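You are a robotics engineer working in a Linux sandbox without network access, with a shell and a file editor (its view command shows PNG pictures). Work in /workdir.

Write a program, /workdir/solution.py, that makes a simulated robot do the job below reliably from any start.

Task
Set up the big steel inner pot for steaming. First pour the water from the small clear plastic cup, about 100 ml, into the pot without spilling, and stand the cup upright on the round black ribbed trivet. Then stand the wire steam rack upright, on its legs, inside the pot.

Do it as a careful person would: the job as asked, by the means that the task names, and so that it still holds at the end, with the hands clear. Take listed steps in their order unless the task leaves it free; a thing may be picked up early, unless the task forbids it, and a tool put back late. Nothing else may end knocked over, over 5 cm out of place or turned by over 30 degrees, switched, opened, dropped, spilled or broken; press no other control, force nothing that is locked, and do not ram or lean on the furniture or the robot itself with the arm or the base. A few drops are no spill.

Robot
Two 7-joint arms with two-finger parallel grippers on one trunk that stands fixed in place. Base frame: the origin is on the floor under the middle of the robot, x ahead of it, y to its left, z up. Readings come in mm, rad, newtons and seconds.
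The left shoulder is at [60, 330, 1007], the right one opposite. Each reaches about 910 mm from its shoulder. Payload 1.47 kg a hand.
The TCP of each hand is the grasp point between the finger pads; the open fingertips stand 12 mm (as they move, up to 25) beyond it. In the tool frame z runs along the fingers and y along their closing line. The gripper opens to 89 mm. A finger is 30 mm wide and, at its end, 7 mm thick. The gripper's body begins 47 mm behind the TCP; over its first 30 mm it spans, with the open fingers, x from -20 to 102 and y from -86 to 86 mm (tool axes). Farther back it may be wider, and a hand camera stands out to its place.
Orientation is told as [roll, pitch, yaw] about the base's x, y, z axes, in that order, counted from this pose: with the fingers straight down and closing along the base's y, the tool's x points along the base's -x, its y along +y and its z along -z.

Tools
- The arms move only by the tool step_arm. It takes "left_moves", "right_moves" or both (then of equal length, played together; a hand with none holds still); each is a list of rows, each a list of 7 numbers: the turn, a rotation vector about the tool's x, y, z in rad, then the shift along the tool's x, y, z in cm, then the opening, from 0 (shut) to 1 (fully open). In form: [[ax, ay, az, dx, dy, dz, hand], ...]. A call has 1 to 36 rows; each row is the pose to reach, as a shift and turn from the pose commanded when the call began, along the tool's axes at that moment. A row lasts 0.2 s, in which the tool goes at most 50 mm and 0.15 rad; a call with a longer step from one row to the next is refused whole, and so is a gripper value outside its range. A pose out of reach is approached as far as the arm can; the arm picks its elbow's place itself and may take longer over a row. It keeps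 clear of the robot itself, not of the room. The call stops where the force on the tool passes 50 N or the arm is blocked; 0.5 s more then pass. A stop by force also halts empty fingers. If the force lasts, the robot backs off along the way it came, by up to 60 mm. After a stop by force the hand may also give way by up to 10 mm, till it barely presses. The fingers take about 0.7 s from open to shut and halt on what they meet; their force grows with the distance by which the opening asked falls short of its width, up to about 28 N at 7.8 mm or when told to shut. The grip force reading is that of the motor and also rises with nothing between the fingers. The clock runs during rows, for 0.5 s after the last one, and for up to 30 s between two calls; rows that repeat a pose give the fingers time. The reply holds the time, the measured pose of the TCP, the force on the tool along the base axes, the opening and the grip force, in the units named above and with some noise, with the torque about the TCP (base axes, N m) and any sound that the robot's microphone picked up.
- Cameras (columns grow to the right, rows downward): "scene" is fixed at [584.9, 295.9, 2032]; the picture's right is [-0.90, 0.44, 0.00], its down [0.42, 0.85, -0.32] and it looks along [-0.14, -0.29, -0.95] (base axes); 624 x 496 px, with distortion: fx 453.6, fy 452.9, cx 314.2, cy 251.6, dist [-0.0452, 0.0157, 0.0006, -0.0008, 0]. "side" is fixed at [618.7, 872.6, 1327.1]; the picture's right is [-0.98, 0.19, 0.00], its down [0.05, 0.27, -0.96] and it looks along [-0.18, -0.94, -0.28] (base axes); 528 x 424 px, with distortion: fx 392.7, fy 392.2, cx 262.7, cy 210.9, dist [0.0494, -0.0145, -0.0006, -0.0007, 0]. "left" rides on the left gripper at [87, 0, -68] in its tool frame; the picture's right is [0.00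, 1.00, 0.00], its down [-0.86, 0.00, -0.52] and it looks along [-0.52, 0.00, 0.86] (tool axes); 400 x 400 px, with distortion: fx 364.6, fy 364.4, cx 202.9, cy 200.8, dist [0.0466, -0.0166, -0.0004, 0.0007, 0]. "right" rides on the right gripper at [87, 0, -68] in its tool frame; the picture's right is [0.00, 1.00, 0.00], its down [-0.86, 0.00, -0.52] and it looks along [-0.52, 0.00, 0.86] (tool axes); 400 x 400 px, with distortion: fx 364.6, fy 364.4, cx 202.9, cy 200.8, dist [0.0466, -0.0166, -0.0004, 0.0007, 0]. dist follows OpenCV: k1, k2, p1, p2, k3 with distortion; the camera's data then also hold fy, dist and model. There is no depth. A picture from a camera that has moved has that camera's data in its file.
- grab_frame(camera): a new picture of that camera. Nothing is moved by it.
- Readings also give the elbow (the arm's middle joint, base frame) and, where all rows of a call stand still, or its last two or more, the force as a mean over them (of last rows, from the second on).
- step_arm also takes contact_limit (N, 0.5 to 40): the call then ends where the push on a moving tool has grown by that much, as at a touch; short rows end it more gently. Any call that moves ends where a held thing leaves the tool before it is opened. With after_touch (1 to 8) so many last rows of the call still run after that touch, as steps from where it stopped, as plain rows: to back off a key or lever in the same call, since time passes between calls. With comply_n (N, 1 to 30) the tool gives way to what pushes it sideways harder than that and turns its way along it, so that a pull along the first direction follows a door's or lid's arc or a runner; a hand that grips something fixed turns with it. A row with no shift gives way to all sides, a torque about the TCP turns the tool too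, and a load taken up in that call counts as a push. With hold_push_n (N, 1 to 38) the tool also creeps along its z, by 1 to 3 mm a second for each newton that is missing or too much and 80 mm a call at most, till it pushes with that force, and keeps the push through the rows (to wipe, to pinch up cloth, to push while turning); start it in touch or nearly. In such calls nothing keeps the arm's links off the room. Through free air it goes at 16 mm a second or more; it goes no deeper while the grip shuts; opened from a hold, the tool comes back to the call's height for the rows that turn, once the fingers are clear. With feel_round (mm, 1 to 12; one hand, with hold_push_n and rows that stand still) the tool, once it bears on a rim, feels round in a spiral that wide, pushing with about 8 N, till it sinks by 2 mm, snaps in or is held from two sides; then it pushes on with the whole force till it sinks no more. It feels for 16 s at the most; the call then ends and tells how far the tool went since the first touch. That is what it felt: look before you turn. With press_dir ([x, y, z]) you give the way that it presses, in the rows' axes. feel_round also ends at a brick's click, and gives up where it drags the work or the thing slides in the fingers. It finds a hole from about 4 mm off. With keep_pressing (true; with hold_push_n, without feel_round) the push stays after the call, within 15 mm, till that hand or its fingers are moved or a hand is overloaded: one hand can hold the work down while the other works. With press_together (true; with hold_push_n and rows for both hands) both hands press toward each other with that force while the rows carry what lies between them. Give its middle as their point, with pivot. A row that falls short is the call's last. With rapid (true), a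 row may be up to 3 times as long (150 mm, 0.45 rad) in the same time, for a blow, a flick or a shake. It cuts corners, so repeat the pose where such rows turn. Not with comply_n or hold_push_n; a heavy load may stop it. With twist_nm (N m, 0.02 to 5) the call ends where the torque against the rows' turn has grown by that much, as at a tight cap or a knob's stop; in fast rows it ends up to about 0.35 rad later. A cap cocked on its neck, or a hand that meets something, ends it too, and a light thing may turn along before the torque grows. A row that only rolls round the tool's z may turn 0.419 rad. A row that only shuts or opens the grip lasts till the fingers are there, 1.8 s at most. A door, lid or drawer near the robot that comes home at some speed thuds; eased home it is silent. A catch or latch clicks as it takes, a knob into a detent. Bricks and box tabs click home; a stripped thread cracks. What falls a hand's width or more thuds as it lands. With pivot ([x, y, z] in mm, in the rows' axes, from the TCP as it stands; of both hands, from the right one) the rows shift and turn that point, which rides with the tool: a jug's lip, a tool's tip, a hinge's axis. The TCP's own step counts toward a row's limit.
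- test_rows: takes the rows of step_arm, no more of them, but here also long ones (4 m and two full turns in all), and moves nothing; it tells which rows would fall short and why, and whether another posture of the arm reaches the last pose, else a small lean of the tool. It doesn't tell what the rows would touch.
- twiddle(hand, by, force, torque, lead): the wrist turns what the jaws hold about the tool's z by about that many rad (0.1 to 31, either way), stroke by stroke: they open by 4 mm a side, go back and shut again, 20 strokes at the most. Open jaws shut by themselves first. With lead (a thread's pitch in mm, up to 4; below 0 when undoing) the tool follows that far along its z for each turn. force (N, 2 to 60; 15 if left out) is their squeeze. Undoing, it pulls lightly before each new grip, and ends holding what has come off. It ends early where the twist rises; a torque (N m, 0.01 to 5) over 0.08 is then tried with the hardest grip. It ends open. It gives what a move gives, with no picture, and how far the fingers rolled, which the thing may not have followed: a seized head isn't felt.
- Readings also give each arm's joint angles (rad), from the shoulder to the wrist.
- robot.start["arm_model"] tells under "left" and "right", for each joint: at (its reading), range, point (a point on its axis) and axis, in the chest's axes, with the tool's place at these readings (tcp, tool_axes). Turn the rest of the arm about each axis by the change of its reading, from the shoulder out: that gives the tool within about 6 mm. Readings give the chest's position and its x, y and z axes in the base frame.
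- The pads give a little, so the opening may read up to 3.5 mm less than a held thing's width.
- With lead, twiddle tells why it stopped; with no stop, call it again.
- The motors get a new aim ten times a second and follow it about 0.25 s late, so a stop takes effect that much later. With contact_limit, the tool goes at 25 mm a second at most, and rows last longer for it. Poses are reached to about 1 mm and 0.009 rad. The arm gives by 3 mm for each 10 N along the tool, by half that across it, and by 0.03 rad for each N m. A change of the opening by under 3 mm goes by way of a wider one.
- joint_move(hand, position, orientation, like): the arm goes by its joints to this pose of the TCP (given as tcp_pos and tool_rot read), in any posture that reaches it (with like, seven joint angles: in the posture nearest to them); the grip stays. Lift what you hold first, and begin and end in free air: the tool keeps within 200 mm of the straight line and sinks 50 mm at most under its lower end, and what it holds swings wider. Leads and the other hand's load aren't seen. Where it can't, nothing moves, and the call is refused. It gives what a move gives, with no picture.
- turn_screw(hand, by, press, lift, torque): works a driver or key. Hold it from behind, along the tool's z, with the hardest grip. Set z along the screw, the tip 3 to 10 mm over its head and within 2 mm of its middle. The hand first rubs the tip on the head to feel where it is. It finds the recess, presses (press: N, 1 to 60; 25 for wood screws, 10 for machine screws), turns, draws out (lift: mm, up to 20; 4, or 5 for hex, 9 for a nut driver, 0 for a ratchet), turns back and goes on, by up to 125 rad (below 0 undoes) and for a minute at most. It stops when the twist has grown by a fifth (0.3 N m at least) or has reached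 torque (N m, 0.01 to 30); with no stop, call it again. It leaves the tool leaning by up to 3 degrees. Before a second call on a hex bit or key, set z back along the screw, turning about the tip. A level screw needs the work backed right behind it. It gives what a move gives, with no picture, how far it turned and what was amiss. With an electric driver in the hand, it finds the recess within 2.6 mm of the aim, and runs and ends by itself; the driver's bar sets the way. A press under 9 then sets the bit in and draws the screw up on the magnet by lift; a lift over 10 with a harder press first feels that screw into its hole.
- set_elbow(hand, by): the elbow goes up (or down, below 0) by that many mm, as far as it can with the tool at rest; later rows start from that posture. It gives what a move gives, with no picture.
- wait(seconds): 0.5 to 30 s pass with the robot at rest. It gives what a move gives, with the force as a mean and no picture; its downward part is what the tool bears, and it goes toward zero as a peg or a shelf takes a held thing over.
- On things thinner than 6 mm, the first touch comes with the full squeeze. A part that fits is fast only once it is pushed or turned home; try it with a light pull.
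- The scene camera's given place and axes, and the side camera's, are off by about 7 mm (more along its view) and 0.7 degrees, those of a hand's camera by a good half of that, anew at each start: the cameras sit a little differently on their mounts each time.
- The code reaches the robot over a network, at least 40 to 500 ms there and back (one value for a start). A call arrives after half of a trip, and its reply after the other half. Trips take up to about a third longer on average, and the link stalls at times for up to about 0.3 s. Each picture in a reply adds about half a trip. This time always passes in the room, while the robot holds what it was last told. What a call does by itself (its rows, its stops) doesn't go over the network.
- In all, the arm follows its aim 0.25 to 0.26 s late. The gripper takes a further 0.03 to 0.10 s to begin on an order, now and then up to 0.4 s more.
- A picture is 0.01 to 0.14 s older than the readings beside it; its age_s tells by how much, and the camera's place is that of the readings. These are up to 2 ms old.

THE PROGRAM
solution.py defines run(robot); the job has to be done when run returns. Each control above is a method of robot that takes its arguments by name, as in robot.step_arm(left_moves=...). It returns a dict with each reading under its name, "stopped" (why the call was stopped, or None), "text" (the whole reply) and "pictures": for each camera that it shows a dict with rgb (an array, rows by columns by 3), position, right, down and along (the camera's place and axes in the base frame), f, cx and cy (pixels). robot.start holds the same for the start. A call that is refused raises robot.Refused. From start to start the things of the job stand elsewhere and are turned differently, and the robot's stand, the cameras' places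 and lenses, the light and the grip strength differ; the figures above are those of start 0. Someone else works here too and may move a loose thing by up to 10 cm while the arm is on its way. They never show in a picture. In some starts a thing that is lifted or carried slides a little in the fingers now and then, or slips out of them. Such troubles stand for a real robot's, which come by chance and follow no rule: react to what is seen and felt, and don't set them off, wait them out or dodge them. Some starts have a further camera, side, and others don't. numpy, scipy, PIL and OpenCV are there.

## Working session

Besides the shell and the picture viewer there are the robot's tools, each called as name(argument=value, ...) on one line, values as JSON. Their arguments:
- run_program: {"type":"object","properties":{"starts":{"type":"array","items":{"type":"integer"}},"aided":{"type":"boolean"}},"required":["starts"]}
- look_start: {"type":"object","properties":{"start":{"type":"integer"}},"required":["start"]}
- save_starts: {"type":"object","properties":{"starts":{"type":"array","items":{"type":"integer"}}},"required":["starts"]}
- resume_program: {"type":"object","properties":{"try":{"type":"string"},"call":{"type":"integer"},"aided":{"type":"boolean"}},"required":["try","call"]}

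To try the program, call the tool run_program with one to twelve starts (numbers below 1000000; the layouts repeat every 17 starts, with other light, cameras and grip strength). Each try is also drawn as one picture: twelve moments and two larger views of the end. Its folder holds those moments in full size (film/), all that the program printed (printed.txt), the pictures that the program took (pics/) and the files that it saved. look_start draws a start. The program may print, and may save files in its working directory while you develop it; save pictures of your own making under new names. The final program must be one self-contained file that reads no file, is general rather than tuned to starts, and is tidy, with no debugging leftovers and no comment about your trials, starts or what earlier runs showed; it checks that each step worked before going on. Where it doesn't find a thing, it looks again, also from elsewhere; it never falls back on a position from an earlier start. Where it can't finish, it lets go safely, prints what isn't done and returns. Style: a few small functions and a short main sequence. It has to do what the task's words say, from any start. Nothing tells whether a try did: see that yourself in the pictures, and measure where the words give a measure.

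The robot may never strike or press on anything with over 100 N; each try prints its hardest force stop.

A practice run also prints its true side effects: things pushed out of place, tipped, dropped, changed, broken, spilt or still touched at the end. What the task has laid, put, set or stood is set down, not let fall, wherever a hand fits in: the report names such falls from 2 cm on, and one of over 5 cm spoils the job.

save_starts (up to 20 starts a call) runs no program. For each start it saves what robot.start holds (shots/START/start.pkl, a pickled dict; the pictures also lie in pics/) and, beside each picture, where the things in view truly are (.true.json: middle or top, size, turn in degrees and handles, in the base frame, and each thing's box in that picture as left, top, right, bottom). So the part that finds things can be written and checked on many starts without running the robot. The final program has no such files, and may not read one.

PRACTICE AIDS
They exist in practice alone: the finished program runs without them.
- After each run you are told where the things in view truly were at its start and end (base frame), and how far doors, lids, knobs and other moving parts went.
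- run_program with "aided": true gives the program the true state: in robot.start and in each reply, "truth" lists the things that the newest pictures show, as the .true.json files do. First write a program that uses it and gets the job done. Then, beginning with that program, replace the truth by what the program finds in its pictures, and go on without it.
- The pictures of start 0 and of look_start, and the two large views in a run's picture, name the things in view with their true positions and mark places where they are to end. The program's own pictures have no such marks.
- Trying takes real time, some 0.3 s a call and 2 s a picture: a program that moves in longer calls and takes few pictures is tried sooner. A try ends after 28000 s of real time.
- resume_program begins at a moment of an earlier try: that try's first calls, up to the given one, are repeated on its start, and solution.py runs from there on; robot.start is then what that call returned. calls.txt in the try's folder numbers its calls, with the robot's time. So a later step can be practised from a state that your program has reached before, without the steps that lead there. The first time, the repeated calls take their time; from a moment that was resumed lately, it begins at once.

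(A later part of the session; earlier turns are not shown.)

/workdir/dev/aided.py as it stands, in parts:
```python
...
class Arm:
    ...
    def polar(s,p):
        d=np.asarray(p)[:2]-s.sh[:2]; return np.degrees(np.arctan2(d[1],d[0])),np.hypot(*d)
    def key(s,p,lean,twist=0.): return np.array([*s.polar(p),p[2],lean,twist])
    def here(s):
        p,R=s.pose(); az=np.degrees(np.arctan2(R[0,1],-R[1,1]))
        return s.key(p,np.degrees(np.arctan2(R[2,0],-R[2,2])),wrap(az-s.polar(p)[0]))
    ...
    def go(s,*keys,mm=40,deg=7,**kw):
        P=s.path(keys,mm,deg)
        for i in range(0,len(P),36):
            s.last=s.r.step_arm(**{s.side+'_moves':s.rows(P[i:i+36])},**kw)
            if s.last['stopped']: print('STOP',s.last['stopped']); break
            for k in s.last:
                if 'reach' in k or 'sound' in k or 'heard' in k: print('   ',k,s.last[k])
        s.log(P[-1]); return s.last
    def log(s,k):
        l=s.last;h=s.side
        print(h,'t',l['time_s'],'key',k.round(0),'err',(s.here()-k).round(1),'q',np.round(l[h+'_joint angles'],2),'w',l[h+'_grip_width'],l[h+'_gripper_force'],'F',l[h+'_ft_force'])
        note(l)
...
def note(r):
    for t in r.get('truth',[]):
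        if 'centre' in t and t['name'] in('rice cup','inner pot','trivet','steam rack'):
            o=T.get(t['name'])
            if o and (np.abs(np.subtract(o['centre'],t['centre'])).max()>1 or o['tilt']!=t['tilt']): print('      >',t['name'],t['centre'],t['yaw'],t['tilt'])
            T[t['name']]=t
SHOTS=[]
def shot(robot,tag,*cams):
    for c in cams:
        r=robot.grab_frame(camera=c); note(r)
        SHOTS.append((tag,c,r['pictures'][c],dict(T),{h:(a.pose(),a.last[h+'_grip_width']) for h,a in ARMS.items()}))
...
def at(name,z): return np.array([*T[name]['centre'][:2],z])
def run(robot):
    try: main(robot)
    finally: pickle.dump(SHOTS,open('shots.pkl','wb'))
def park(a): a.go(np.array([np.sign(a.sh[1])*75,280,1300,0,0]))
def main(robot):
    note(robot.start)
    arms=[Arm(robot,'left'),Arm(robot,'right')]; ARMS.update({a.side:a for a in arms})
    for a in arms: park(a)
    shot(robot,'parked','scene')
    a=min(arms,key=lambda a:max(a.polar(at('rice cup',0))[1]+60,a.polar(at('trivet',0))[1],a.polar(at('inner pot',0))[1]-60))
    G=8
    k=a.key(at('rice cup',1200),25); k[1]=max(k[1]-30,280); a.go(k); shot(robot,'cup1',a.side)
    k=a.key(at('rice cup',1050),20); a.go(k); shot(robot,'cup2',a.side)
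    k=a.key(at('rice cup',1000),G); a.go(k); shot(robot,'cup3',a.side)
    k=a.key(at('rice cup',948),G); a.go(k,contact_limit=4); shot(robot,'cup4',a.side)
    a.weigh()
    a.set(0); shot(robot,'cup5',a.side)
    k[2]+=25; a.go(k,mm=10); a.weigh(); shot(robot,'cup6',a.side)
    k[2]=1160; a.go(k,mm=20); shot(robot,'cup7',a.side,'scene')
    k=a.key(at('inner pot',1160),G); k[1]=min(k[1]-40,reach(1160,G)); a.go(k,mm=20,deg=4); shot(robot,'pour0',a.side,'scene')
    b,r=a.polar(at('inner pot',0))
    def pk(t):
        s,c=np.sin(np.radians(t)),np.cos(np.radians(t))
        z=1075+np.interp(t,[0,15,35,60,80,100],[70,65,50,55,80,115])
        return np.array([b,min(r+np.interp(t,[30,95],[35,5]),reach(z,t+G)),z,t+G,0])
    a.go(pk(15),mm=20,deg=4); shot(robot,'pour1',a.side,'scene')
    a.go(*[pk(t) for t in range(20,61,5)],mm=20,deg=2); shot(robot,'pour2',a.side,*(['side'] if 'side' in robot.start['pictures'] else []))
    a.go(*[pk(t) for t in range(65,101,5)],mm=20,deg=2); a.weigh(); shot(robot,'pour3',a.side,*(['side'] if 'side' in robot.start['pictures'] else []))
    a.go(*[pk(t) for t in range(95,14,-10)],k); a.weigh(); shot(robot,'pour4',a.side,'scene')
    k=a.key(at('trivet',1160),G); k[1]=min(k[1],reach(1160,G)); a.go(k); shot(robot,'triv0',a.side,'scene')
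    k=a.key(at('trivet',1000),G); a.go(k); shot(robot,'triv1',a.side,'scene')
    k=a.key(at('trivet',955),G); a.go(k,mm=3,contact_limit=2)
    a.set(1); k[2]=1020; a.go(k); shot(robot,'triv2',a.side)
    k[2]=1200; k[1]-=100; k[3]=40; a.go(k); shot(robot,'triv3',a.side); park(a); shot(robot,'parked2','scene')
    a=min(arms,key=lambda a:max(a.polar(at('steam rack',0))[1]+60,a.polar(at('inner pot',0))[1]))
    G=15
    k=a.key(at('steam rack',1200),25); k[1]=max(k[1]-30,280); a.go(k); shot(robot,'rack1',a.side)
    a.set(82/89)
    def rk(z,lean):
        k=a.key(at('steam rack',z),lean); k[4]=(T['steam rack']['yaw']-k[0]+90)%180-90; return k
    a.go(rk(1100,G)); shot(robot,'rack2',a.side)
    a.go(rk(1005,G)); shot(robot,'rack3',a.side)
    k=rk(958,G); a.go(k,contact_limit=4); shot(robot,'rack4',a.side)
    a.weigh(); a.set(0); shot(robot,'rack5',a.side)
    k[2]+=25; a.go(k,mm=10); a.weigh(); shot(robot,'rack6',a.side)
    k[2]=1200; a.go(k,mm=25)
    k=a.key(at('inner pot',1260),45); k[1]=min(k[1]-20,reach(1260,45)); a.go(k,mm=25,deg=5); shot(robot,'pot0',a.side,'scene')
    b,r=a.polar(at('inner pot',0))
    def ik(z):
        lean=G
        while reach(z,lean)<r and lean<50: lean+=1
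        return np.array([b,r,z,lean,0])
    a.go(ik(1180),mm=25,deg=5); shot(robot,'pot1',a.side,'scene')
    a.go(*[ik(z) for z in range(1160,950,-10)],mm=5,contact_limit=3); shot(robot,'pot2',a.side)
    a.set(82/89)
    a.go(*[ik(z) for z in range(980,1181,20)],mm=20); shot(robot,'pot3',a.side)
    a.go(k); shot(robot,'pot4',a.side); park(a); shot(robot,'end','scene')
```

View /tmp/a.png

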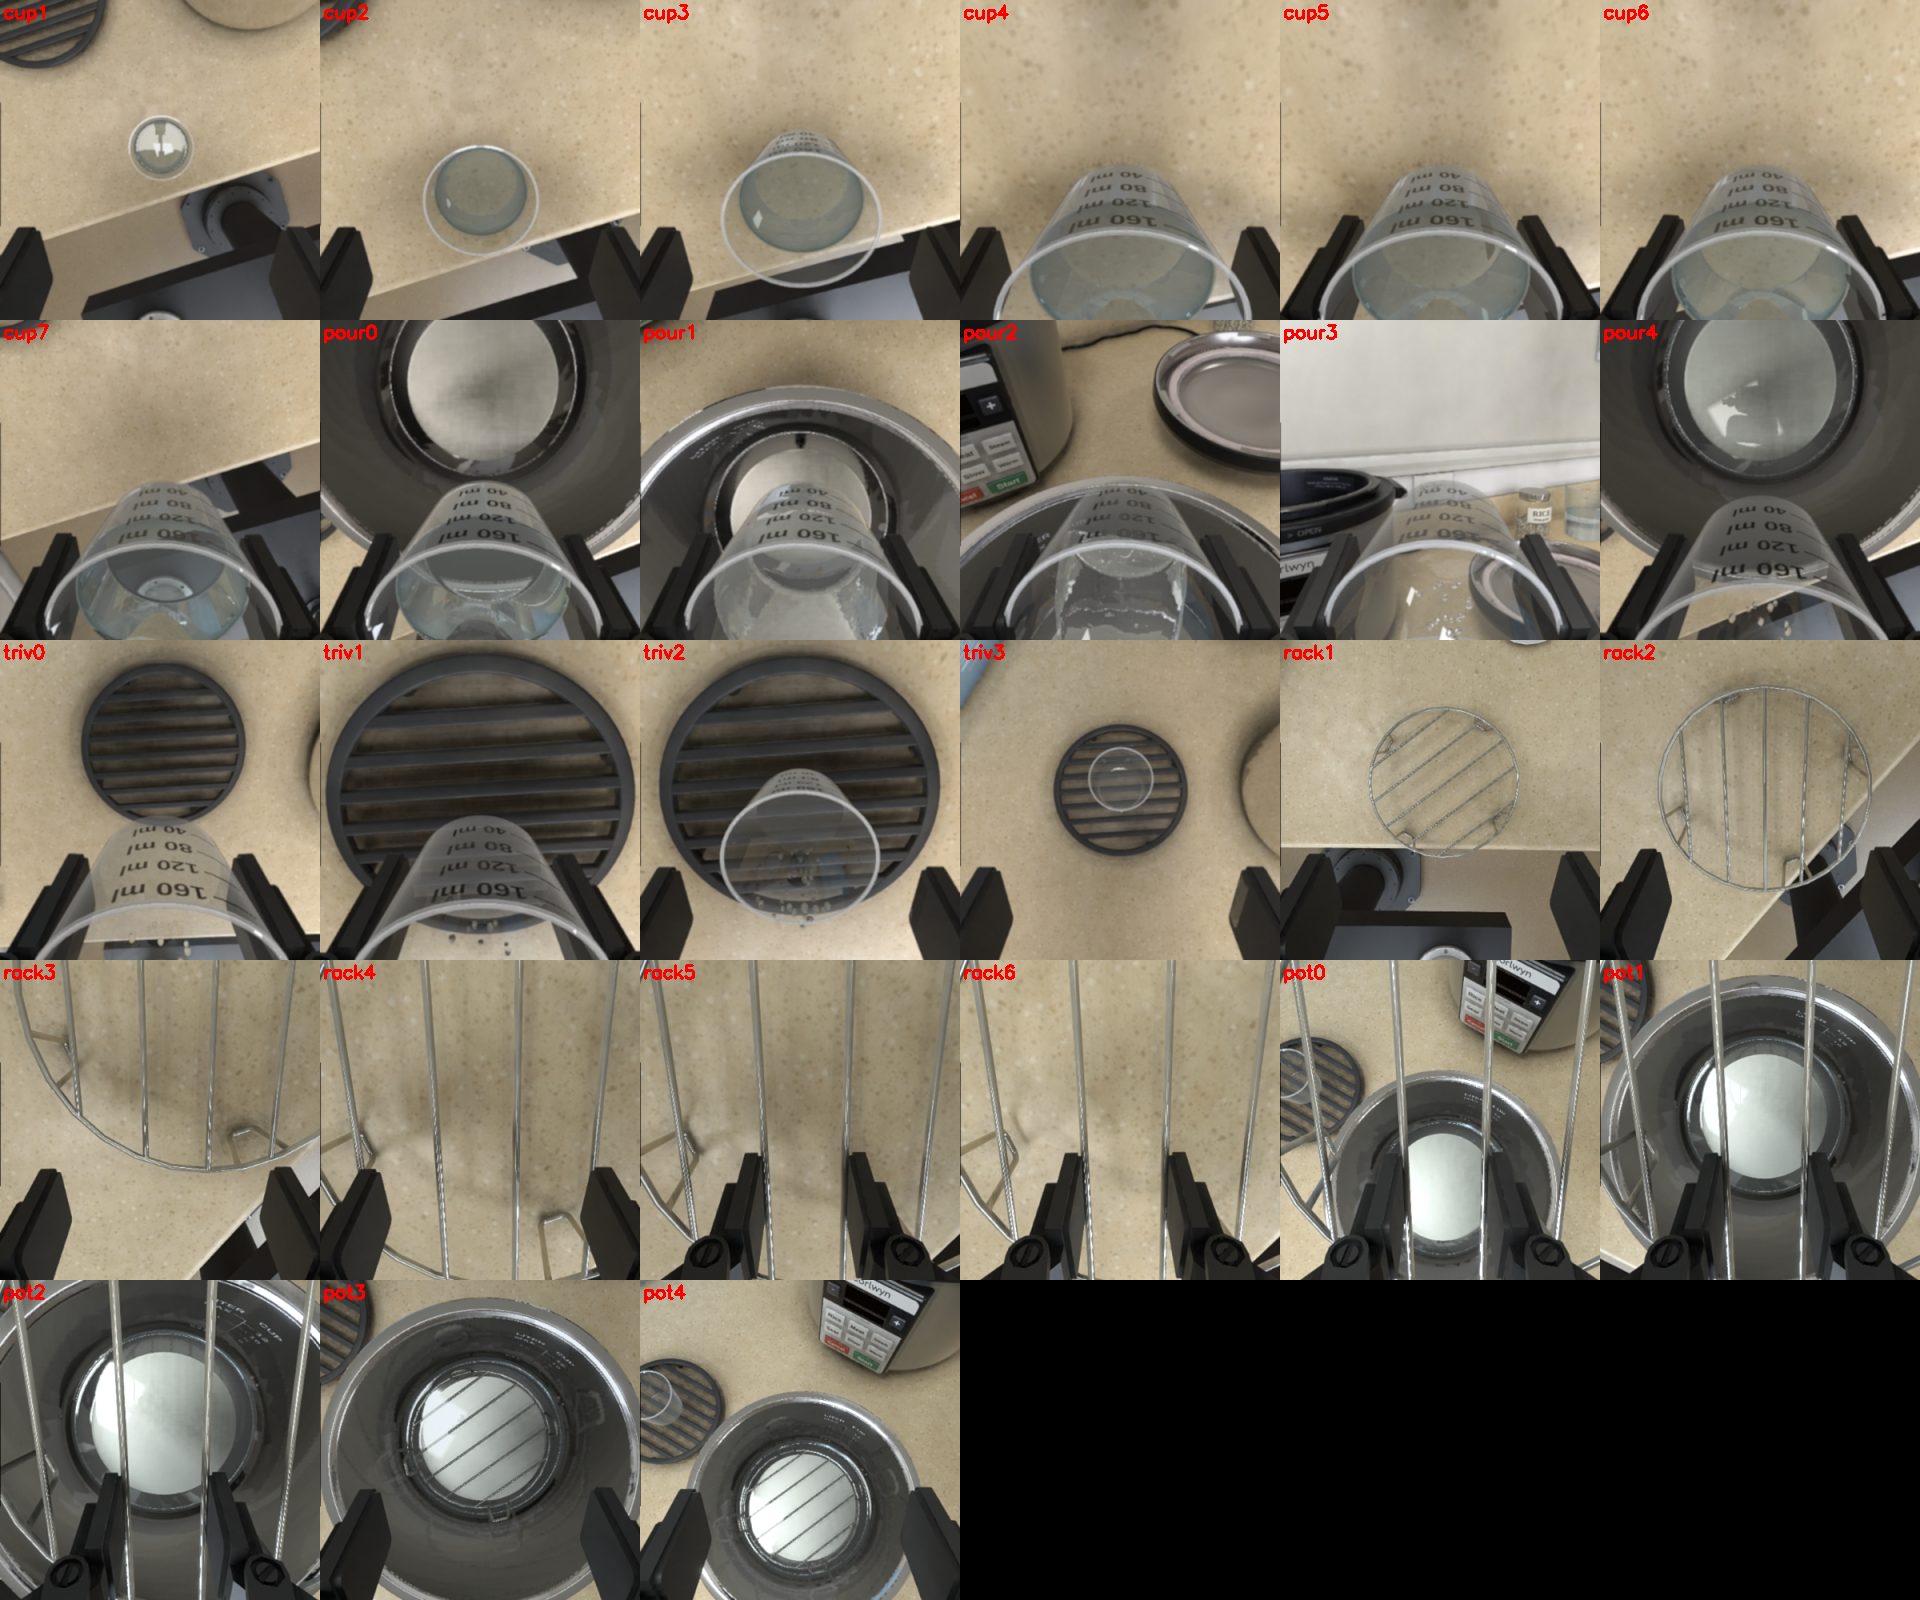

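View /tmp/b.png

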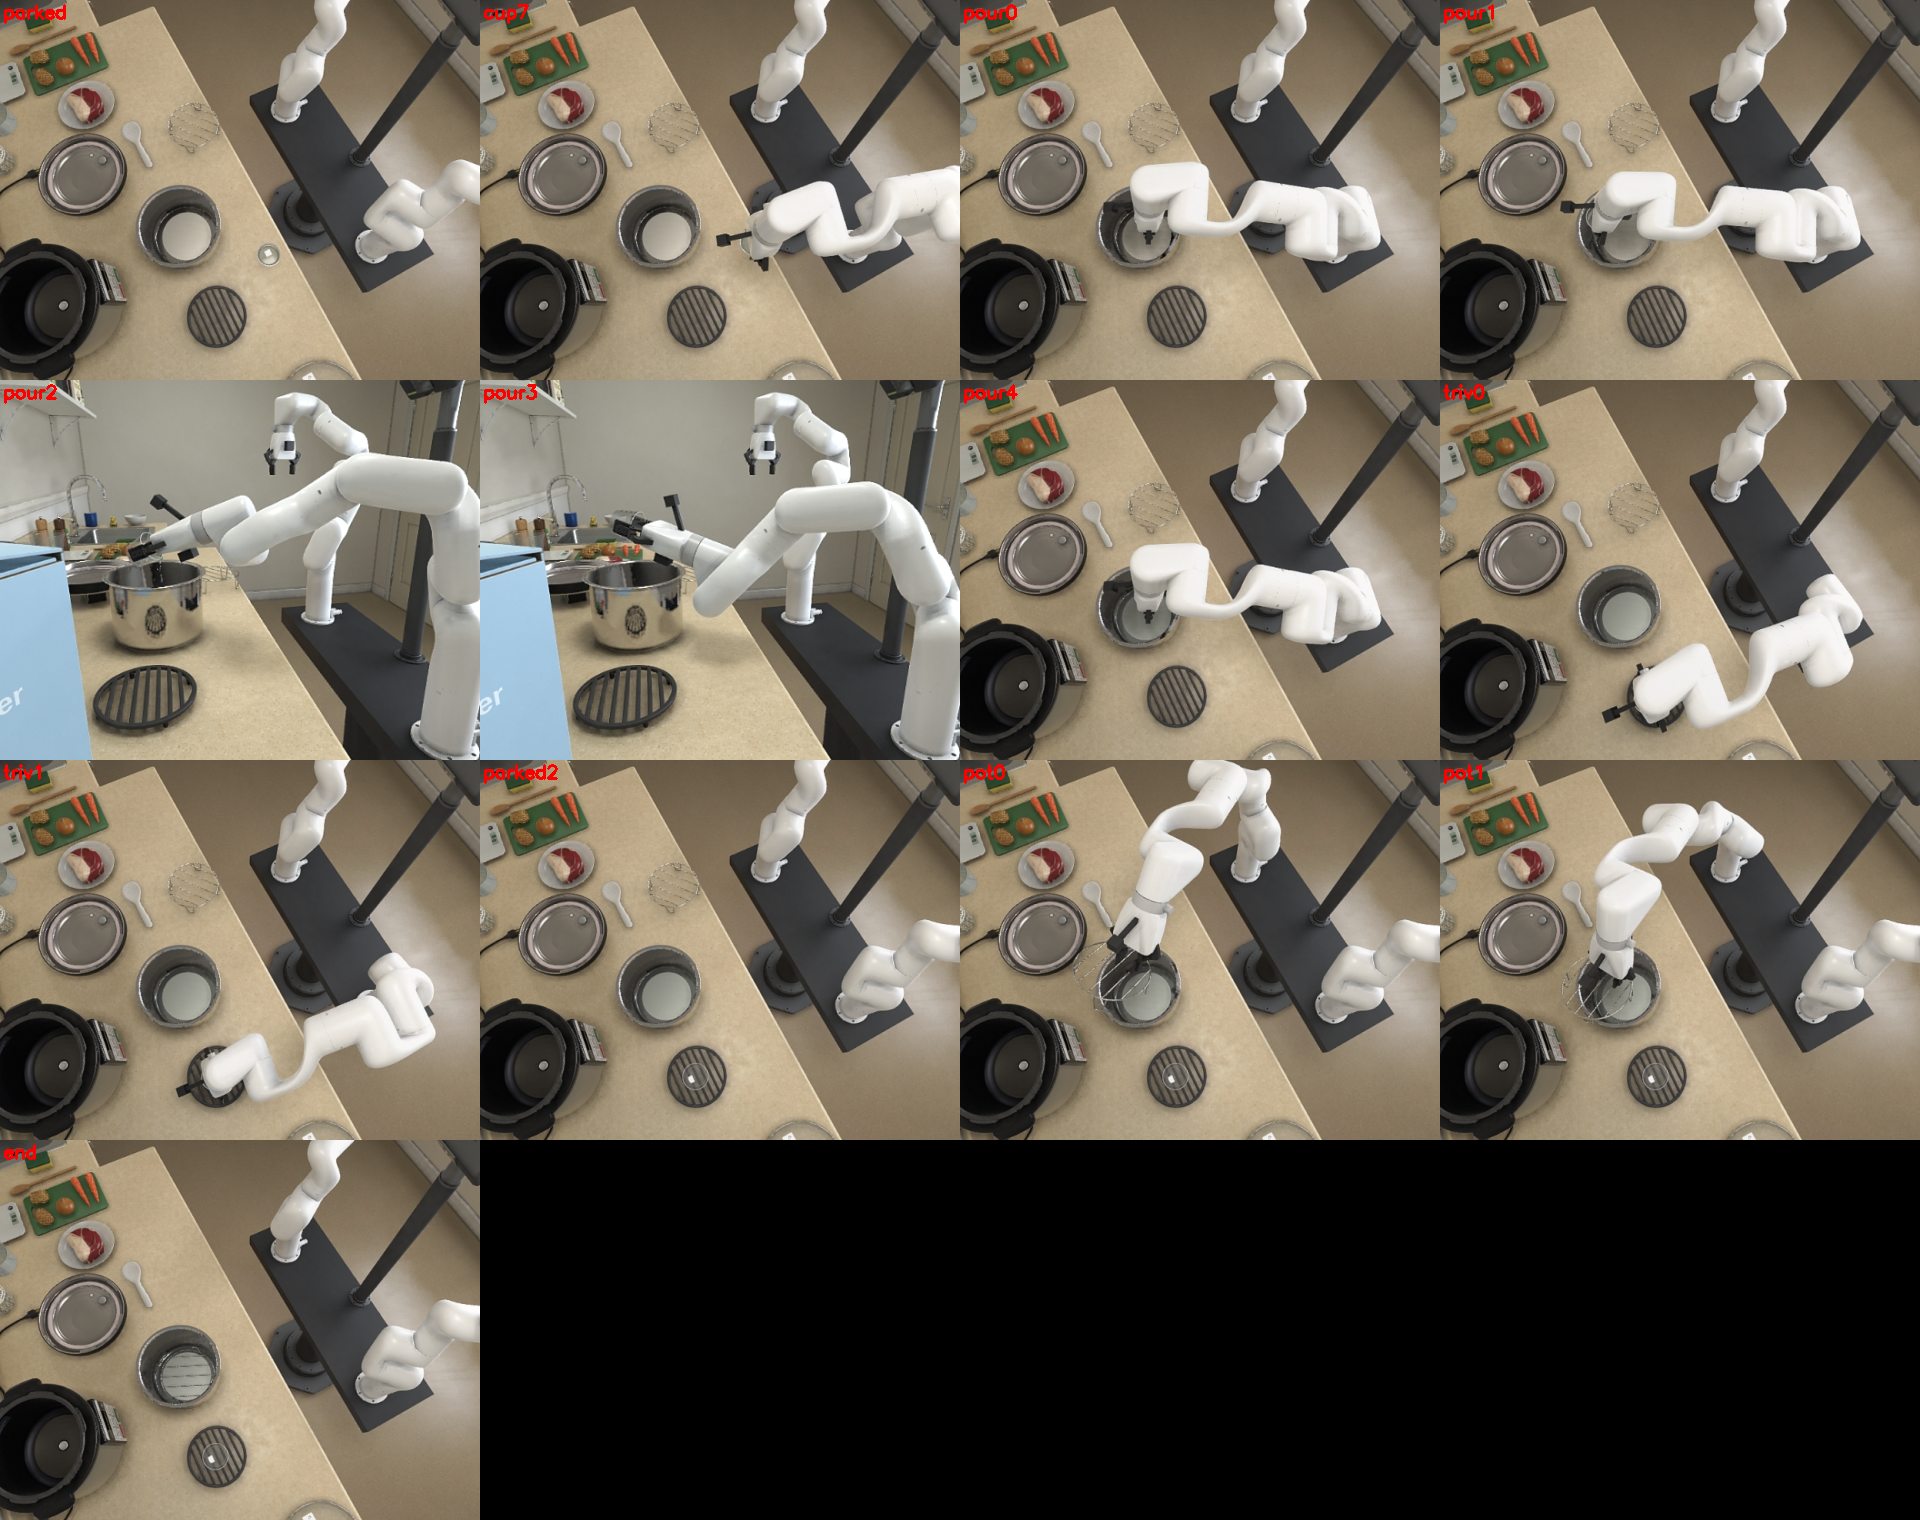

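```bash
cd /workdir; python3 - <<'E'
s=open('dev/aided.py').read()
s=s.replace("""def park(a)""","""def hover(robot,a,name,tag,mk):
    for i in range(5):
        was=at(name,0); a.go(mk()); shot(robot,tag,a.side); a.last=robot.wait(seconds=1); note(a.last)
        if np.abs(at(name,0)-was).max()<2: return mk()
def park(a)""")
s=s.replace("""k=a.key(at('rice cup',1000),G); a.go(k); shot(robot,'cup3',a.side)""","""hover(robot,a,'rice cup','cup3',lambda:a.key(at('rice cup',1010),G))""")
s=s.replace("""a.go(rk(1005,G)); shot(robot,'rack3',a.side)""","""hover(robot,a,'steam rack','rack3',lambda:rk(1005,G))""")
s=s.replace("""    b,r=a.polar(at('inner pot',0))
    def pk(t):
""","""    def pk(t):
        b,r=a.polar(at('inner pot',0))
""")
s=s.replace("""a.go(pk(15),mm=20,deg=4); shot(robot,'pour1',a.side,'scene')""","""a.go(pk(15),mm=20,deg=4); hover(robot,a,'inner pot','pour1',lambda:pk(15)); shot(robot,'pour1','scene')""")
s=s.replace("""k=a.key(at('trivet',1000),G); a.go(k); shot(robot,'triv1',a.side,'scene')""","""hover(robot,a,'trivet','triv1',lambda:a.key(at('trivet',1000),G))""")
s=s.replace("k=a.key(at('trivet',955),G)","k=a.key(at('trivet',945),G)")
s=s.replace("""    b,r=a.polar(at('inner pot',0))
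    def ik(z):
""","""    def ik(z):
        b,r=a.polar(at('inner pot',0))
""")
s=s.replace("""a.go(ik(1180),mm=25,deg=5); shot(robot,'pot1',a.side,'scene')""","""a.go(ik(1180),mm=25,deg=5); hover(robot,a,'inner pot','pot1',lambda:ik(1180)); shot(robot,'pot1','scene')""")
s=s.replace("range(1160,950,-10)","range(1160,945,-10)")
s=s.replace(""",*(['side'] if 'side' in robot.start['pictures'] else [])""","")
s=s.replace("""print(h,'t',l['time_s'],'key',k.round(0),'err',(s.here()-k).round(1),'q',np.round(l[h+'_joint angles'],2),'w',l[h+'_grip_width'],l[h+'_gripper_force'],'F',l[h+'_ft_force'])""",
"""e=s.here()-k
        print(h[0],l['time_s'],'key',k.round().astype(int),'tcp',np.round(l[h+'_tcp_pos']).astype(int),('ERR %s'%e.round(1)) if np.abs(e).max()>3 else '','q',np.round(l[h+'_joint angles'],1),'w',l[h+'_grip_width'],l[h+'_gripper_force'])""")
s=s.replace("print('STOP',s.last['stopped'])","print('STOP',s.last['stopped'][:90])")
s=s.replace("def shot(robot,tag,*cams):\n","def shot(robot,tag,*cams):\n    print('  #',tag)\n")
s=s.replace("    finally: pickle.dump(SHOTS,open('shots.pkl','wb'))","    finally: pickle.dump(SHOTS,open('shots.pkl','wb')); print(' '*3000)")
open('dev/aided.py','w').write(s)
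E
cp dev/aided.py solution.py
```

```text
(no output)
```

run_program(starts=[1,2,3,7,8,16], aided=true)

```text
start 1: the program ran to its end; ended at 186 s after 89 calls; force stops 0; side effects: none; picture: runs/004_start1/film.png
truly, at the start (base frame, mm): rice cup middle [471.0, 254.0, 940.0], turned -81.0 degrees; inner pot middle [719.0, 9.0, 992.0], turned 89.0 degrees; trivet middle [670.0, 240.0, 919.0], turned -90.0 degrees; steam rack middle [514.0, -428.0, 935.0], turned 175.0 degrees; inner pot top [719.0, 9.0, 914.0], turned 89.0 degrees
truly, at the end (base frame, mm): rice cup middle [669.0, 241.0, 958.0], turned -79.0 degrees; inner pot middle [719.0, 9.0, 992.0], turned 89.0 degrees; trivet middle [670.0, 240.0, 919.0], turned -90.0 degrees; steam rack middle [721.0, 9.0, 939.0], turned -153.0 degrees; inner pot top [719.0, 9.0, 914.0], turned 89.0 degrees
truly, parts that move: top drawer unit drawer slides from 0 (shut) to 475 (open) mm: 0 at the start, 0 to 0 on the way, 0 at the end; second drawer unit drawer slides from 0 (shut) to 475 (open) mm: 0 at the start, 0 to 0 on the way, 0 at the end; minus key slides from 0 (shut) to 2 (open) mm: -0 at the start, -0 to -0 on the way, -0 at the end; plus key slides from 0 (shut) to 2 (open) mm: -0 at the start, -0 to -0 on the way, -0 at the end; rice key slides from 0 (shut) to 2 (open) mm: -0 at the start, -0 to -0 on the way, -0 at the end; meat key slides from 0 (shut) to 2 (open) mm: -0 at the start, -0 to -0 on the way, -0 at the end; steam key slides from 0 (shut) to 2 (open) mm: -0 at the start, -0 to -0 on the way, -0 at the end; sear key slides from 0 (shut) to 2 (open) mm: -0 at the start, -0 to -0 on the way, -0 at the end

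start 2: the program ran to its end; ended at 143 s after 89 calls; force stops 0; side effects: none; picture: runs/004_start2/film.png
truly, at the start (base frame, mm): rice cup middle [367.0, 370.0, 940.0], turned 26.0 degrees; inner pot middle [481.0, 509.0, 992.0], turned -45.0 degrees; trivet middle [304.0, 714.0, 919.0], turned -45.0 degrees; steam rack middle [593.0, 169.0, 935.0], turned -100.0 degrees; inner pot top [481.0, 509.0, 914.0], turned -45.0 degrees
truly, at the end (base frame, mm): rice cup middle [328.0, 701.0, 958.0], turned 81.0 degrees; inner pot middle [482.0, 511.0, 992.0], turned -44.0 degrees; trivet middle [304.0, 714.0, 919.0], turned -45.0 degrees; steam rack middle [483.0, 512.0, 939.0], turned 23.0 degrees; inner pot top [482.0, 511.0, 914.0], turned -44.0 degrees
truly, parts that move: top drawer unit drawer slides from 0 (shut) to 475 (open) mm: 0 at the start, 0 to 0 on the way, 0 at the end; plus key slides from 0 (shut) to 2 (open) mm: -0 at the start, -0 to -0 on the way, -0 at the end; steam key slides from 0 (shut) to 2 (open) mm: -0 at the start, -0 to -0 on the way, -0 at the end; warm key slides from 0 (shut) to 2 (open) mm: -0 at the start, -0 to -0 on the way, -0 at the end; meat key slides from 0 (shut) to 2 (open) mm: -0 at the start, -0 to -0 on the way, -0 at the end; slow key slides from 0 (shut) to 2 (open) mm: -0 at the start, -0 to -0 on the way, -0 at the end; start key slides from 0 (shut) to 2 (open) mm: -0 at the start, -0 to -0 on the way, -0 at the end; rice key slides from 0 (shut) to 2 (open) mm: -0 at the start, -0 to -0 on the way, -0 at the end

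start 3: the program ran to its end; ended at 154 s after 89 calls; force stops 0; side effects: none; picture: runs/004_start3/film.png
truly, at the start (base frame, mm): rice cup middle [402.0, 402.0, 940.0], turned -160.0 degrees; inner pot middle [600.0, -30.0, 992.0], turned -90.0 degrees; trivet middle [588.0, 210.0, 919.0], turned 86.0 degrees; steam rack middle [443.0, -466.0, 935.0], turned -156.0 degrees; inner pot top [600.0, -30.0, 914.0], turned -90.0 degrees
truly, at the end (base frame, mm): rice cup middle [586.0, 210.0, 958.0], turned 168.0 degrees; inner pot middle [600.0, -30.0, 992.0], turned -90.0 degrees; trivet middle [588.0, 210.0, 919.0], turned 86.0 degrees; steam rack middle [599.0, -31.0, 939.0], turned -151.0 degrees; inner pot top [600.0, -30.0, 914.0], turned -90.0 degrees
truly, parts that move: top drawer unit drawer slides from 0 (shut) to 475 (open) mm: 0 at the start, 0 to 0 on the way, 0 at the end; second drawer unit drawer slides from 0 (shut) to 475 (open) mm: 0 at the start, 0 to 0 on the way, 0 at the end; plus key slides from 0 (shut) to 2 (open) mm: -0 at the start, -0 to -0 on the way, -0 at the end; minus key slides from 0 (shut) to 2 (open) mm: -0 at the start, -0 to -0 on the way, -0 at the end; steam key slides from 0 (shut) to 2 (open) mm: -0 at the start, -0 to -0 on the way, -0 at the end; meat key slides from 0 (shut) to 2 (open) mm: -0 at the start, -0 to -0 on the way, -0 at the end; rice key slides from 0 (shut) to 2 (open) mm: -0 at the start, -0 to -0 on the way, -0 at the end; warm key slides from 0 (shut) to 2 (open) mm: -0 at the start, -0 to -0 on the way, -0 at the end

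start 7: the program ran to its end; ended at 172 s after 92 calls; force stops 0; side effects: none; picture: runs/004_start7/film.png
truly, at the start (base frame, mm): rice cup middle [237.0, 198.0, 940.0], turned -7.0 degrees; inner pot middle [450.0, -130.0, 992.0], turned -90.0 degrees; trivet middle [461.0, 125.0, 919.0], turned 92.0 degrees; steam rack middle [294.0, -452.0, 935.0], turned 176.0 degrees; inner pot top [450.0, -130.0, 914.0], turned -90.0 degrees; minus key middle [691.0, -34.0, 1068.0], slid to -0.0 (shut 0.0, open 2.0); plus key middle [688.0, -122.0, 1068.0], slid to -0.0 (shut 0.0, open 2.0); rice key middle [691.0, -42.0, 1022.0], slid to -0.0 (shut 0.0, open 2.0); meat key middle [689.0, -78.0, 1022.0], slid to -0.0 (shut 0.0, open 2.0); sear key middle [691.0, -42.0, 993.0], slid to -0.0 (shut 0.0, open 2.0); steam key middle [688.0, -114.0, 1022.0], slid to -0.0 (shut 0.0, open 2.0); slow key middle [689.0, -78.0, 993.0], slid to -0.0 (shut 0.0, open 2.0); warm key middle [688.0, -114.0, 993.0], slid to -0.0 (shut 0.0, open 2.0)
truly, at the end (base frame, mm): rice cup middle [462.0, 123.0, 958.0], turned 2.0 degrees; inner pot middle [450.0, -130.0, 992.0], turned -90.0 degrees; trivet middle [461.0, 125.0, 919.0], turned 92.0 degrees; steam rack middle [450.0, -130.0, 939.0], turned -153.0 degrees; inner pot top [450.0, -130.0, 914.0], turned -90.0 degrees; glass lid middle [310.0, 500.0, 935.0], turned -90.0 degrees
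truly, parts that move: minus key slides from 0 (shut) to 2 (open) mm: -0 at the start, -0 to -0 on the way, -0 at the end; plus key slides from 0 (shut) to 2 (open) mm: -0 at the start, -0 to -0 on the way, -0 at the end; rice key slides from 0 (shut) to 2 (open) mm: -0 at the start, -0 to -0 on the way, -0 at the end; meat key slides from 0 (shut) to 2 (open) mm: -0 at the start, -0 to -0 on the way, -0 at the end; sear key slides from 0 (shut) to 2 (open) mm: -0 at the start, -0 to -0 on the way, -0 at the end; steam key slides from 0 (shut) to 2 (open) mm: -0 at the start, -0 to -0 on the way, -0 at the end; slow key slides from 0 (shut) to 2 (open) mm: -0 at the start, -0 to -0 on the way, -0 at the end; warm key slides from 0 (shut) to 2 (open) mm: -0 at the start, -0 to -0 on the way, -0 at the end

start 8: the program ran to its end; ended at 141 s after 88 calls; force stops 0; side effects: none; picture: runs/004_start8/film.png
truly, at the start (base frame, mm): rice cup middle [56.0, 665.0, 940.0], turned -19.0 degrees; inner pot middle [481.0, 509.0, 992.0], turned -45.0 degrees; trivet middle [354.0, 726.0, 919.0], turned -134.0 degrees; steam rack middle [590.0, 167.0, 935.0], turned 57.0 degrees; inner pot top [481.0, 509.0, 914.0], turned -45.0 degrees; glass lid middle [-64.0, 856.0, 935.0], turned -45.0 degrees
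truly, at the end (base frame, mm): rice cup middle [355.0, 728.0, 958.0], turned -56.0 degrees; inner pot middle [481.0, 509.0, 992.0], turned -45.0 degrees; trivet middle [354.0, 726.0, 919.0], turned -134.0 degrees; steam rack middle [480.0, 509.0, 939.0], turned 23.0 degrees; inner pot top [481.0, 509.0, 914.0], turned -45.0 degrees
truly, parts that move: top drawer unit drawer slides from 0 (shut) to 475 (open) mm: 0 at the start, 0 to 0 on the way, 0 at the end; second drawer unit drawer slides from 0 (shut) to 475 (open) mm: 0 at the start, 0 to 0 on the way, 0 at the end; plus key slides from 0 (shut) to 2 (open) mm: -0 at the start, -0 to -0 on the way, -0 at the end; minus key slides from 0 (shut) to 2 (open) mm: -0 at the start, -0 to -0 on the way, -0 at the end; steam key slides from 0 (shut) to 2 (open) mm: -0 at the start, -0 to -0 on the way, -0 at the end; meat key slides from 0 (shut) to 2 (open) mm: -0 at the start, -0 to -0 on the way, -0 at the end; rice key slides from 0 (shut) to 2 (open) mm: -0 at the start, -0 to -0 on the way, -0 at the end; warm key slides from 0 (shut) to 2 (open) mm: -0 at the start, -0 to -0 on the way, -0 at the end

start 16: the program ran to its end; ended at 147 s after 89 calls; force stops 0; side effects: none; picture: runs/004_start16/film.png
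truly, at the start (base frame, mm): rice cup middle [413.0, 269.0, 940.0], turned 143.0 degrees; inner pot middle [650.0, -30.0, 992.0], turned -90.0 degrees; trivet middle [740.0, 226.0, 919.0], turned 8.0 degrees; steam rack middle [509.0, -333.0, 935.0], turned -173.0 degrees; inner pot top [650.0, -30.0, 914.0], turned -90.0 degrees
truly, at the end (base frame, mm): rice cup middle [739.0, 227.0, 958.0], turned 145.0 degrees; inner pot middle [650.0, -30.0, 992.0], turned -90.0 degrees; trivet middle [740.0, 226.0, 919.0], turned 8.0 degrees; steam rack middle [652.0, -29.0, 939.0], turned -153.0 degrees; inner pot top [650.0, -30.0, 914.0], turned -90.0 degrees
truly, parts that move: top drawer unit drawer slides from 0 (shut) to 475 (open) mm: 0 at the start, 0 to 0 on the way, 0 at the end; second drawer unit drawer slides from 0 (shut) to 475 (open) mm: 0 at the start, 0 to 0 on the way, 0 at the end; plus key slides from 0 (shut) to 2 (open) mm: -0 at the start, -0 to -0 on the way, -0 at the end; minus key slides from 0 (shut) to 2 (open) mm: -0 at the start, -0 to -0 on the way, -0 at the end; steam key slides from 0 (shut) to 2 (open) mm: -0 at the start, -0 to -0 on the way, -0 at the end; meat key slides from 0 (shut) to 2 (open) mm: -0 at the start, -0 to -0 on the way, -0 at the end; rice key slides from 0 (shut) to 2 (open) mm: -0 at the start, -0 to -0 on the way, -0 at the end; warm key slides from 0 (shut) to 2 (open) mm: -0 at the start, -0 to -0 on the way, -0 at the end
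```

```bash
cd /workdir; cut -c1-170 runs/004_start2/printed.txt | grep -v '^  #' | head -90; for i in 1 3 7 8 16; do echo == $i; grep -E 'ERR|STOP|reach|sound|heard|>' runs/004_start$i/printed.txt | cut -c1-170 | grep -v '>' ; done
```

```text
l 8.9 key [  75  280 1300    0    0] tcp [ 133  601 1300]  q [-0.4 -0.4 -0.5  1.3 -0.2  2.2  0.3] w 89.0 0.1
r 17.9 key [ -75  280 1300    0    0] tcp [ 134 -601 1299]  q [-0.4 -0.4 -0.5  1.3 -0.3  2.2  0.3] w 89.0 0.1
l 21.2 key [   7  280 1200   25    0] tcp [ 337  366 1202]  q [ 0.  -0.9 -0.1  2.2 -0.1  1.4  0.1] w 89.0 0.0
l 23.1 key [   7  310 1050   20    0] tcp [ 368  370 1049]  q [-0.  -0.9 -0.1  2.6 -0.1  1.1  0.1] w 89.0 0.1
l 24.6 key [   7  310 1010    8    0] tcp [ 367  370 1011]  q [ 0.  -0.7 -0.1  2.6 -0.1  1.2  0.1] w 89.0 0.1
STOP stopped in row 3 (left hand): the force on the tool changed by as much as was asked; the c
l 28.3 key [  7 310 948   8   0] tcp [366 369 984] ERR [-0.1 -1.4 36.1  0.   0. ] q [-0.  -0.7 -0.1  2.6 -0.1  1.1  0.1] w 89.0 0.1
   mean [-1.0, -1.41, -0.5] [0.11, -0.02, -0.09]
l 32.5 key [  7 309 984   8   0] tcp [366 370 986]  q [ 0.  -0.7 -0.1  2.6 -0.1  1.1  0.1] w 7.6 27.7
      > rice cup [373.0, 339.0, 940.0] 30.0 1
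l 34.0 key [  7 310 973   8   0] tcp [368 370 985] ERR [ 0.1  0.8 11.6  0.2 -0.5] q [ 0.  -0.7 -0.1  2.6 -0.1  1.1  0.1] w 7.6 28.0
      > rice cup [374.0, 339.0, 940.0] 30.0 0
   mean [-7.44, -0.19, 21.14] [-0.1, 0.23, -0.21]
l 39.5 key [   7  310 1160    8    0] tcp [ 368  369 1147] ERR [ -0.2   1.4 -13.1  -0.6   1.1] q [ 0.  -0.6 -0.1  2.1 -0.1  1.5  0.1] w 6.8 27.7
      > rice cup [375.0, 340.0, 1099.0] 32.0 5
l 42.6 key [  23  419 1160    8    0] tcp [ 444  496 1160]  q [-0.1 -0.3 -0.2  1.8 -0.1  1.5  0.1] w 6.8 28.2
      > rice cup [458.0, 470.0, 1112.0] 46.0 5
l 44.6 key [  23  494 1140   23    0] tcp [ 514  525 1140]  q [-0.1 -0.3 -0.3  2.  -0.1  1.   0.1] w 6.8 27.5
      > rice cup [540.0, 504.0, 1094.0] 47.0 15
l 45.8 key [  23  494 1140   23    0] tcp [ 514  525 1141]  q [-0.1 -0.3 -0.3  1.9 -0.1  1.   0.1] w 6.8 28.0
      > rice cup [540.0, 504.0, 1096.0] 47.0 15
l 53.2 key [  23  480 1130   68    0] tcp [ 502  519 1130]  q [-0.5 -0.5 -0.   2.7 -0.3 -0.2  0.3] w 6.8 27.6
      > rice cup [552.0, 508.0, 1109.0] 65.0 59
l 58.5 key [  23  464 1190  108    0] tcp [ 486  514 1190]  q [-0.8 -0.1  0.3  2.7 -0.  -1.4  0. ] w 6.8 27.3
      > rice cup [541.0, 505.0, 1201.0] 139.0 99
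   mean [-0.13, 0.07, 0.0] [0.02, -0.02, 0.01]
l 65.1 key [  23  419 1160    8    0] tcp [ 446  494 1160]  q [-0.1 -0.3 -0.3  1.8 -0.1  1.5  0.1] w 6.8 27.5
      > rice cup [460.0, 469.0, 1112.0] 46.0 6
   mean [0.07, -0.13, -0.18] [0.0, 0.0, 0.01]
l 70.4 key [  58  455 1160    8    0] tcp [ 303  714 1159]  q [-0.3 -0.2 -0.6  1.7 -0.1  1.5  0.1] w 6.8 27.5
      > rice cup [329.0, 701.0, 1111.0] 81.0 6
l 72.4 key [  58  455 1000    8    0] tcp [ 302  715 1006] ERR [ 0.3 -0.1  6.   0.5 -0.1] q [-0.3 -0.2 -0.7  2.2 -0.2  1.   0.1] w 7.3 27.8
      > rice cup [329.0, 701.0, 959.0] 81.0 4
      > rice cup [330.0, 701.0, 959.0] 81.0 3
STOP stopped in row 3 (left hand): the force on the tool changed by as much as was asked; the c
l 75.3 key [ 58 455 945   8   0] tcp [ 302  714 1005] ERR [ 0.2 -0.4 59.9  0.4  0.2] q [-0.3 -0.2 -0.6  2.2 -0.2  1.   0.1] w 7.3 28.0
l 76.7 key [  58  455 1005    8    0] tcp [ 303  714 1005]  q [-0.3 -0.2 -0.6  2.2 -0.2  1.   0.1] w 88.9 0.1
      > rice cup [328.0, 701.0, 958.0] 81.0 0
l 77.9 key [  58  455 1020    8    0] tcp [ 304  714 1020]  q [-0.3 -0.2 -0.6  2.1 -0.2  1.1  0.1] w 88.9 0.1
l 80.2 key [  58  355 1200   40    0] tcp [ 252  630 1200]  q [-0.5 -0.9 -0.3  2.4 -0.5  1.1  0.4] w 88.9 0.0
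l 82.8 key [  75  280 1300    0    0] tcp [ 133  600 1300]  q [-0.5 -0.4 -0.4  1.3 -0.2  2.2  0.2] w 88.9 0.1
l 88.6 key [ -17  527 1200   25    0] tcp [ 565  178 1199]  q [ 0.1 -0.1  0.2  1.7  0.   1.2 -0. ] w 88.9 0.0
l 89.7 key [ -17  527 1199   25    0] tcp [ 564  178 1199]  q [ 0.1 -0.1  0.2  1.7  0.   1.2 -0. ] w 82.3 0.0
l 93.0 key [ -17  557 1100   15  -83] tcp [ 592  170 1101]  q [ 0.1  0.3  0.1  1.3  0.2  1.5 -1.6] w 82.3 0.1
l 94.7 key [ -17  557 1005   15  -83] tcp [ 593  165 1004]  q [ 0.1  0.3  0.2  1.6  0.2  1.3 -1.6] w 82.3 0.1
l 98.8 key [-17 557 958  15 -83] tcp [593 171 958]  q [ 0.1  0.3  0.2  1.7  0.2  1.1 -1.6] w 82.3 0.0
   mean [-0.13, 0.02, 0.04] [0.0, -0.04, 0.02]
l 103.0 key [-17 556 958  15 -83] tcp [593 171 959]  q [ 0.1  0.3  0.2  1.7  0.2  1.1 -1.7] w 69.8 27.7
l 104.8 key [-17 557 983  15 -83] tcp [593 169 983]  q [ 0.1  0.3  0.2  1.7  0.2  1.2 -1.6] w 69.8 27.7
      > steam rack [593.0, 168.0, 959.0] -99.0 1
   mean [0.05, -0.08, -0.82] [0.0, 0.01, 0.01]
l 110.2 key [ -17  557 1200   15  -83] tcp [ 592  170 1199]  q [ 0.1  0.5  0.2  0.7  0.2  1.9 -1.5] w 69.8 27.6
      > steam rack [592.0, 168.0, 1176.0] -100.0 0
l 116.4 key [  23  439 1260   45    0] tcp [ 463  502 1262]  q [-0.6 -0.6  0.1  2.1  0.1  0.9 -0.1] w 69.8 27.8
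      > steam rack [475.0, 507.0, 1243.0] 24.0 30
l 119.2 key [  23  459 1180   15    0] tcp [ 483  511 1178]  q [-0.6 -0.2  0.1  1.7  0.   1.4 -0. ] w 69.8 27.6
      > steam rack [485.0, 512.0, 1155.0] 24.0 1
l 120.4 key [  23  459 1180   15    0] tcp [ 481  511 1181]  q [-0.6 -0.2  0.1  1.8  0.   1.4 -0. ] w 69.8 27.4
      > steam rack [483.0, 512.0, 1157.0] 24.0 0
STOP stopped in row 11 (left hand): the force on the tool changed by as much as was asked; the 
l 132.8 key [ 23 459 950  15   0] tcp [481 511 963] ERR [ 0.  -0.6 13.2 -0.3  0. ] q [-0.5 -0.2  0.1  2.3  0.   0.7 -0. ] w 69.8 28.1
      > steam rack [483.0, 512.0, 940.0] 24.0 0
l 133.8 key [ 23 459 963  15   0] tcp [481 511 963]  q [-0.5 -0.2  0.1  2.3  0.   0.7 -0. ] w 82.3 0.1
l 137.0 key [  23  459 1180   15    0] tcp [ 482  509 1180]  q [-0.5 -0.2  0.1  1.8  0.   1.4 -0. ] w 82.3 0.2
l 139.1 key [  23  439 1260   45    0] tcp [ 463  504 1259]  q [-0.5 -0.6  0.1  2.1  0.1  0.9 -0.1] w 82.3 0.0
l 142.4 key [  75  280 1300    0    0] tcp [ 132  600 1300]  q [-0.9 -0.4 -0.3  1.4 -0.1  2.1  0.1] w 82.3 0.1
                                                                                                                                                                          
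== 1
STOP stopped in row 15 (left hand): the force on the tool changed by as much as was asked; the 
l 99.3 key [ -8 616 945   8   0] tcp [671 241 966] ERR [ 0.1  0.4 20.9  0.1 -0. ] q [ 0.2  0.4 -0.1  1.6  0.   1.  -0. ] w 70.0 17.4
STOP stopped in row 11 (right hand): the force on the tool changed by as much as was asked; the
r 168.1 key [ 27 741 950  15   0] tcp [720   9 962] ERR [-0.   0.6 12.1  0.   0.2] q [ 0.4  0.8  0.1  0.9 -0.1  1.1  0. ] w 69.4 19.4
== 3
STOP stopped in row 17 (left hand): the force on the tool changed by as much as was asked; the 
l 85.8 key [-13 541 945   8   0] tcp [588 210 961] ERR [-0.   0.2 15.8  0.   0. ] q [ 0.3  0.1 -0.1  1.9  0.   0.9 -0. ] w 67.3 21.9
STOP stopped in row 11 (right hand): the force on the tool changed by as much as was asked; the
r 140.5 key [ 29 618 950  15   0] tcp [600 -30 960] ERR [-0.1  0.2 10.3  0.1  0.1] q [ 0.4  0.3  0.1  1.7 -0.   0.8  0. ] w 69.3 24.6
== 7
STOP stopped in row 15 (left hand): the force on the tool changed by as much as was asked; the 
l 93.6 key [-27 450 945   8   0] tcp [461 123 965] ERR [-0.2  0.9 20.4  0.2  0.4] q [ 0.6 -0.2 -0.1  2.3 -0.   0.9  0. ] w 69.3 24.8
STOP stopped in row 11 (right hand): the force on the tool changed by as much as was asked; the
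r 158.2 key [ 27 438 950  15   0] tcp [ 451 -130  963] ERR [-0.   0.7 13.1  0.2 -0.1] q [ 0.7 -0.3 -0.2  2.4 -0.1  0.7  0.1] w 69.6 27.7
== 8
STOP stopped in row 15 (left hand): the force on the tool changed by as much as was asked; the 
l 76.8 key [ 53 493 945   8   0] tcp [354 726 965] ERR [-0.   0.1 20.2 -0.2  0.2] q [-0.8 -0.  -0.1  2.1 -0.   0.9  0. ] w 69.5 23.2
STOP stopped in row 11 (left hand): the force on the tool changed by as much as was asked; the 
l 131.5 key [ 23 458 950  15   0] tcp [481 509 964] ERR [ 0.1 -0.  13.5  0.1  0.2] q [-0.3 -0.2 -0.1  2.4 -0.   0.7  0. ] w 69.6 27.0
== 16
STOP stopped in row 16 (left hand): the force on the tool changed by as much as was asked; the 
l 80.3 key [ -9 688 945   8   0] tcp [740 227 966] ERR [ 0.1 -0.3 21.  -0.1 -0. ] q [ 0.   0.7  0.2  1.1 -0.2  1.2  0.1] w 68.7 20.9
STOP stopped in row 12 (right hand): the force on the tool changed by as much as was asked; the
r 134.2 key [ 27 662 950  15   0] tcp [651 -30 963] ERR [-0.   1.2 13.4  0.3 -0. ] q [ 0.3  0.5  0.2  1.5 -0.1  0.9  0.1] w 69.5 24.1
```

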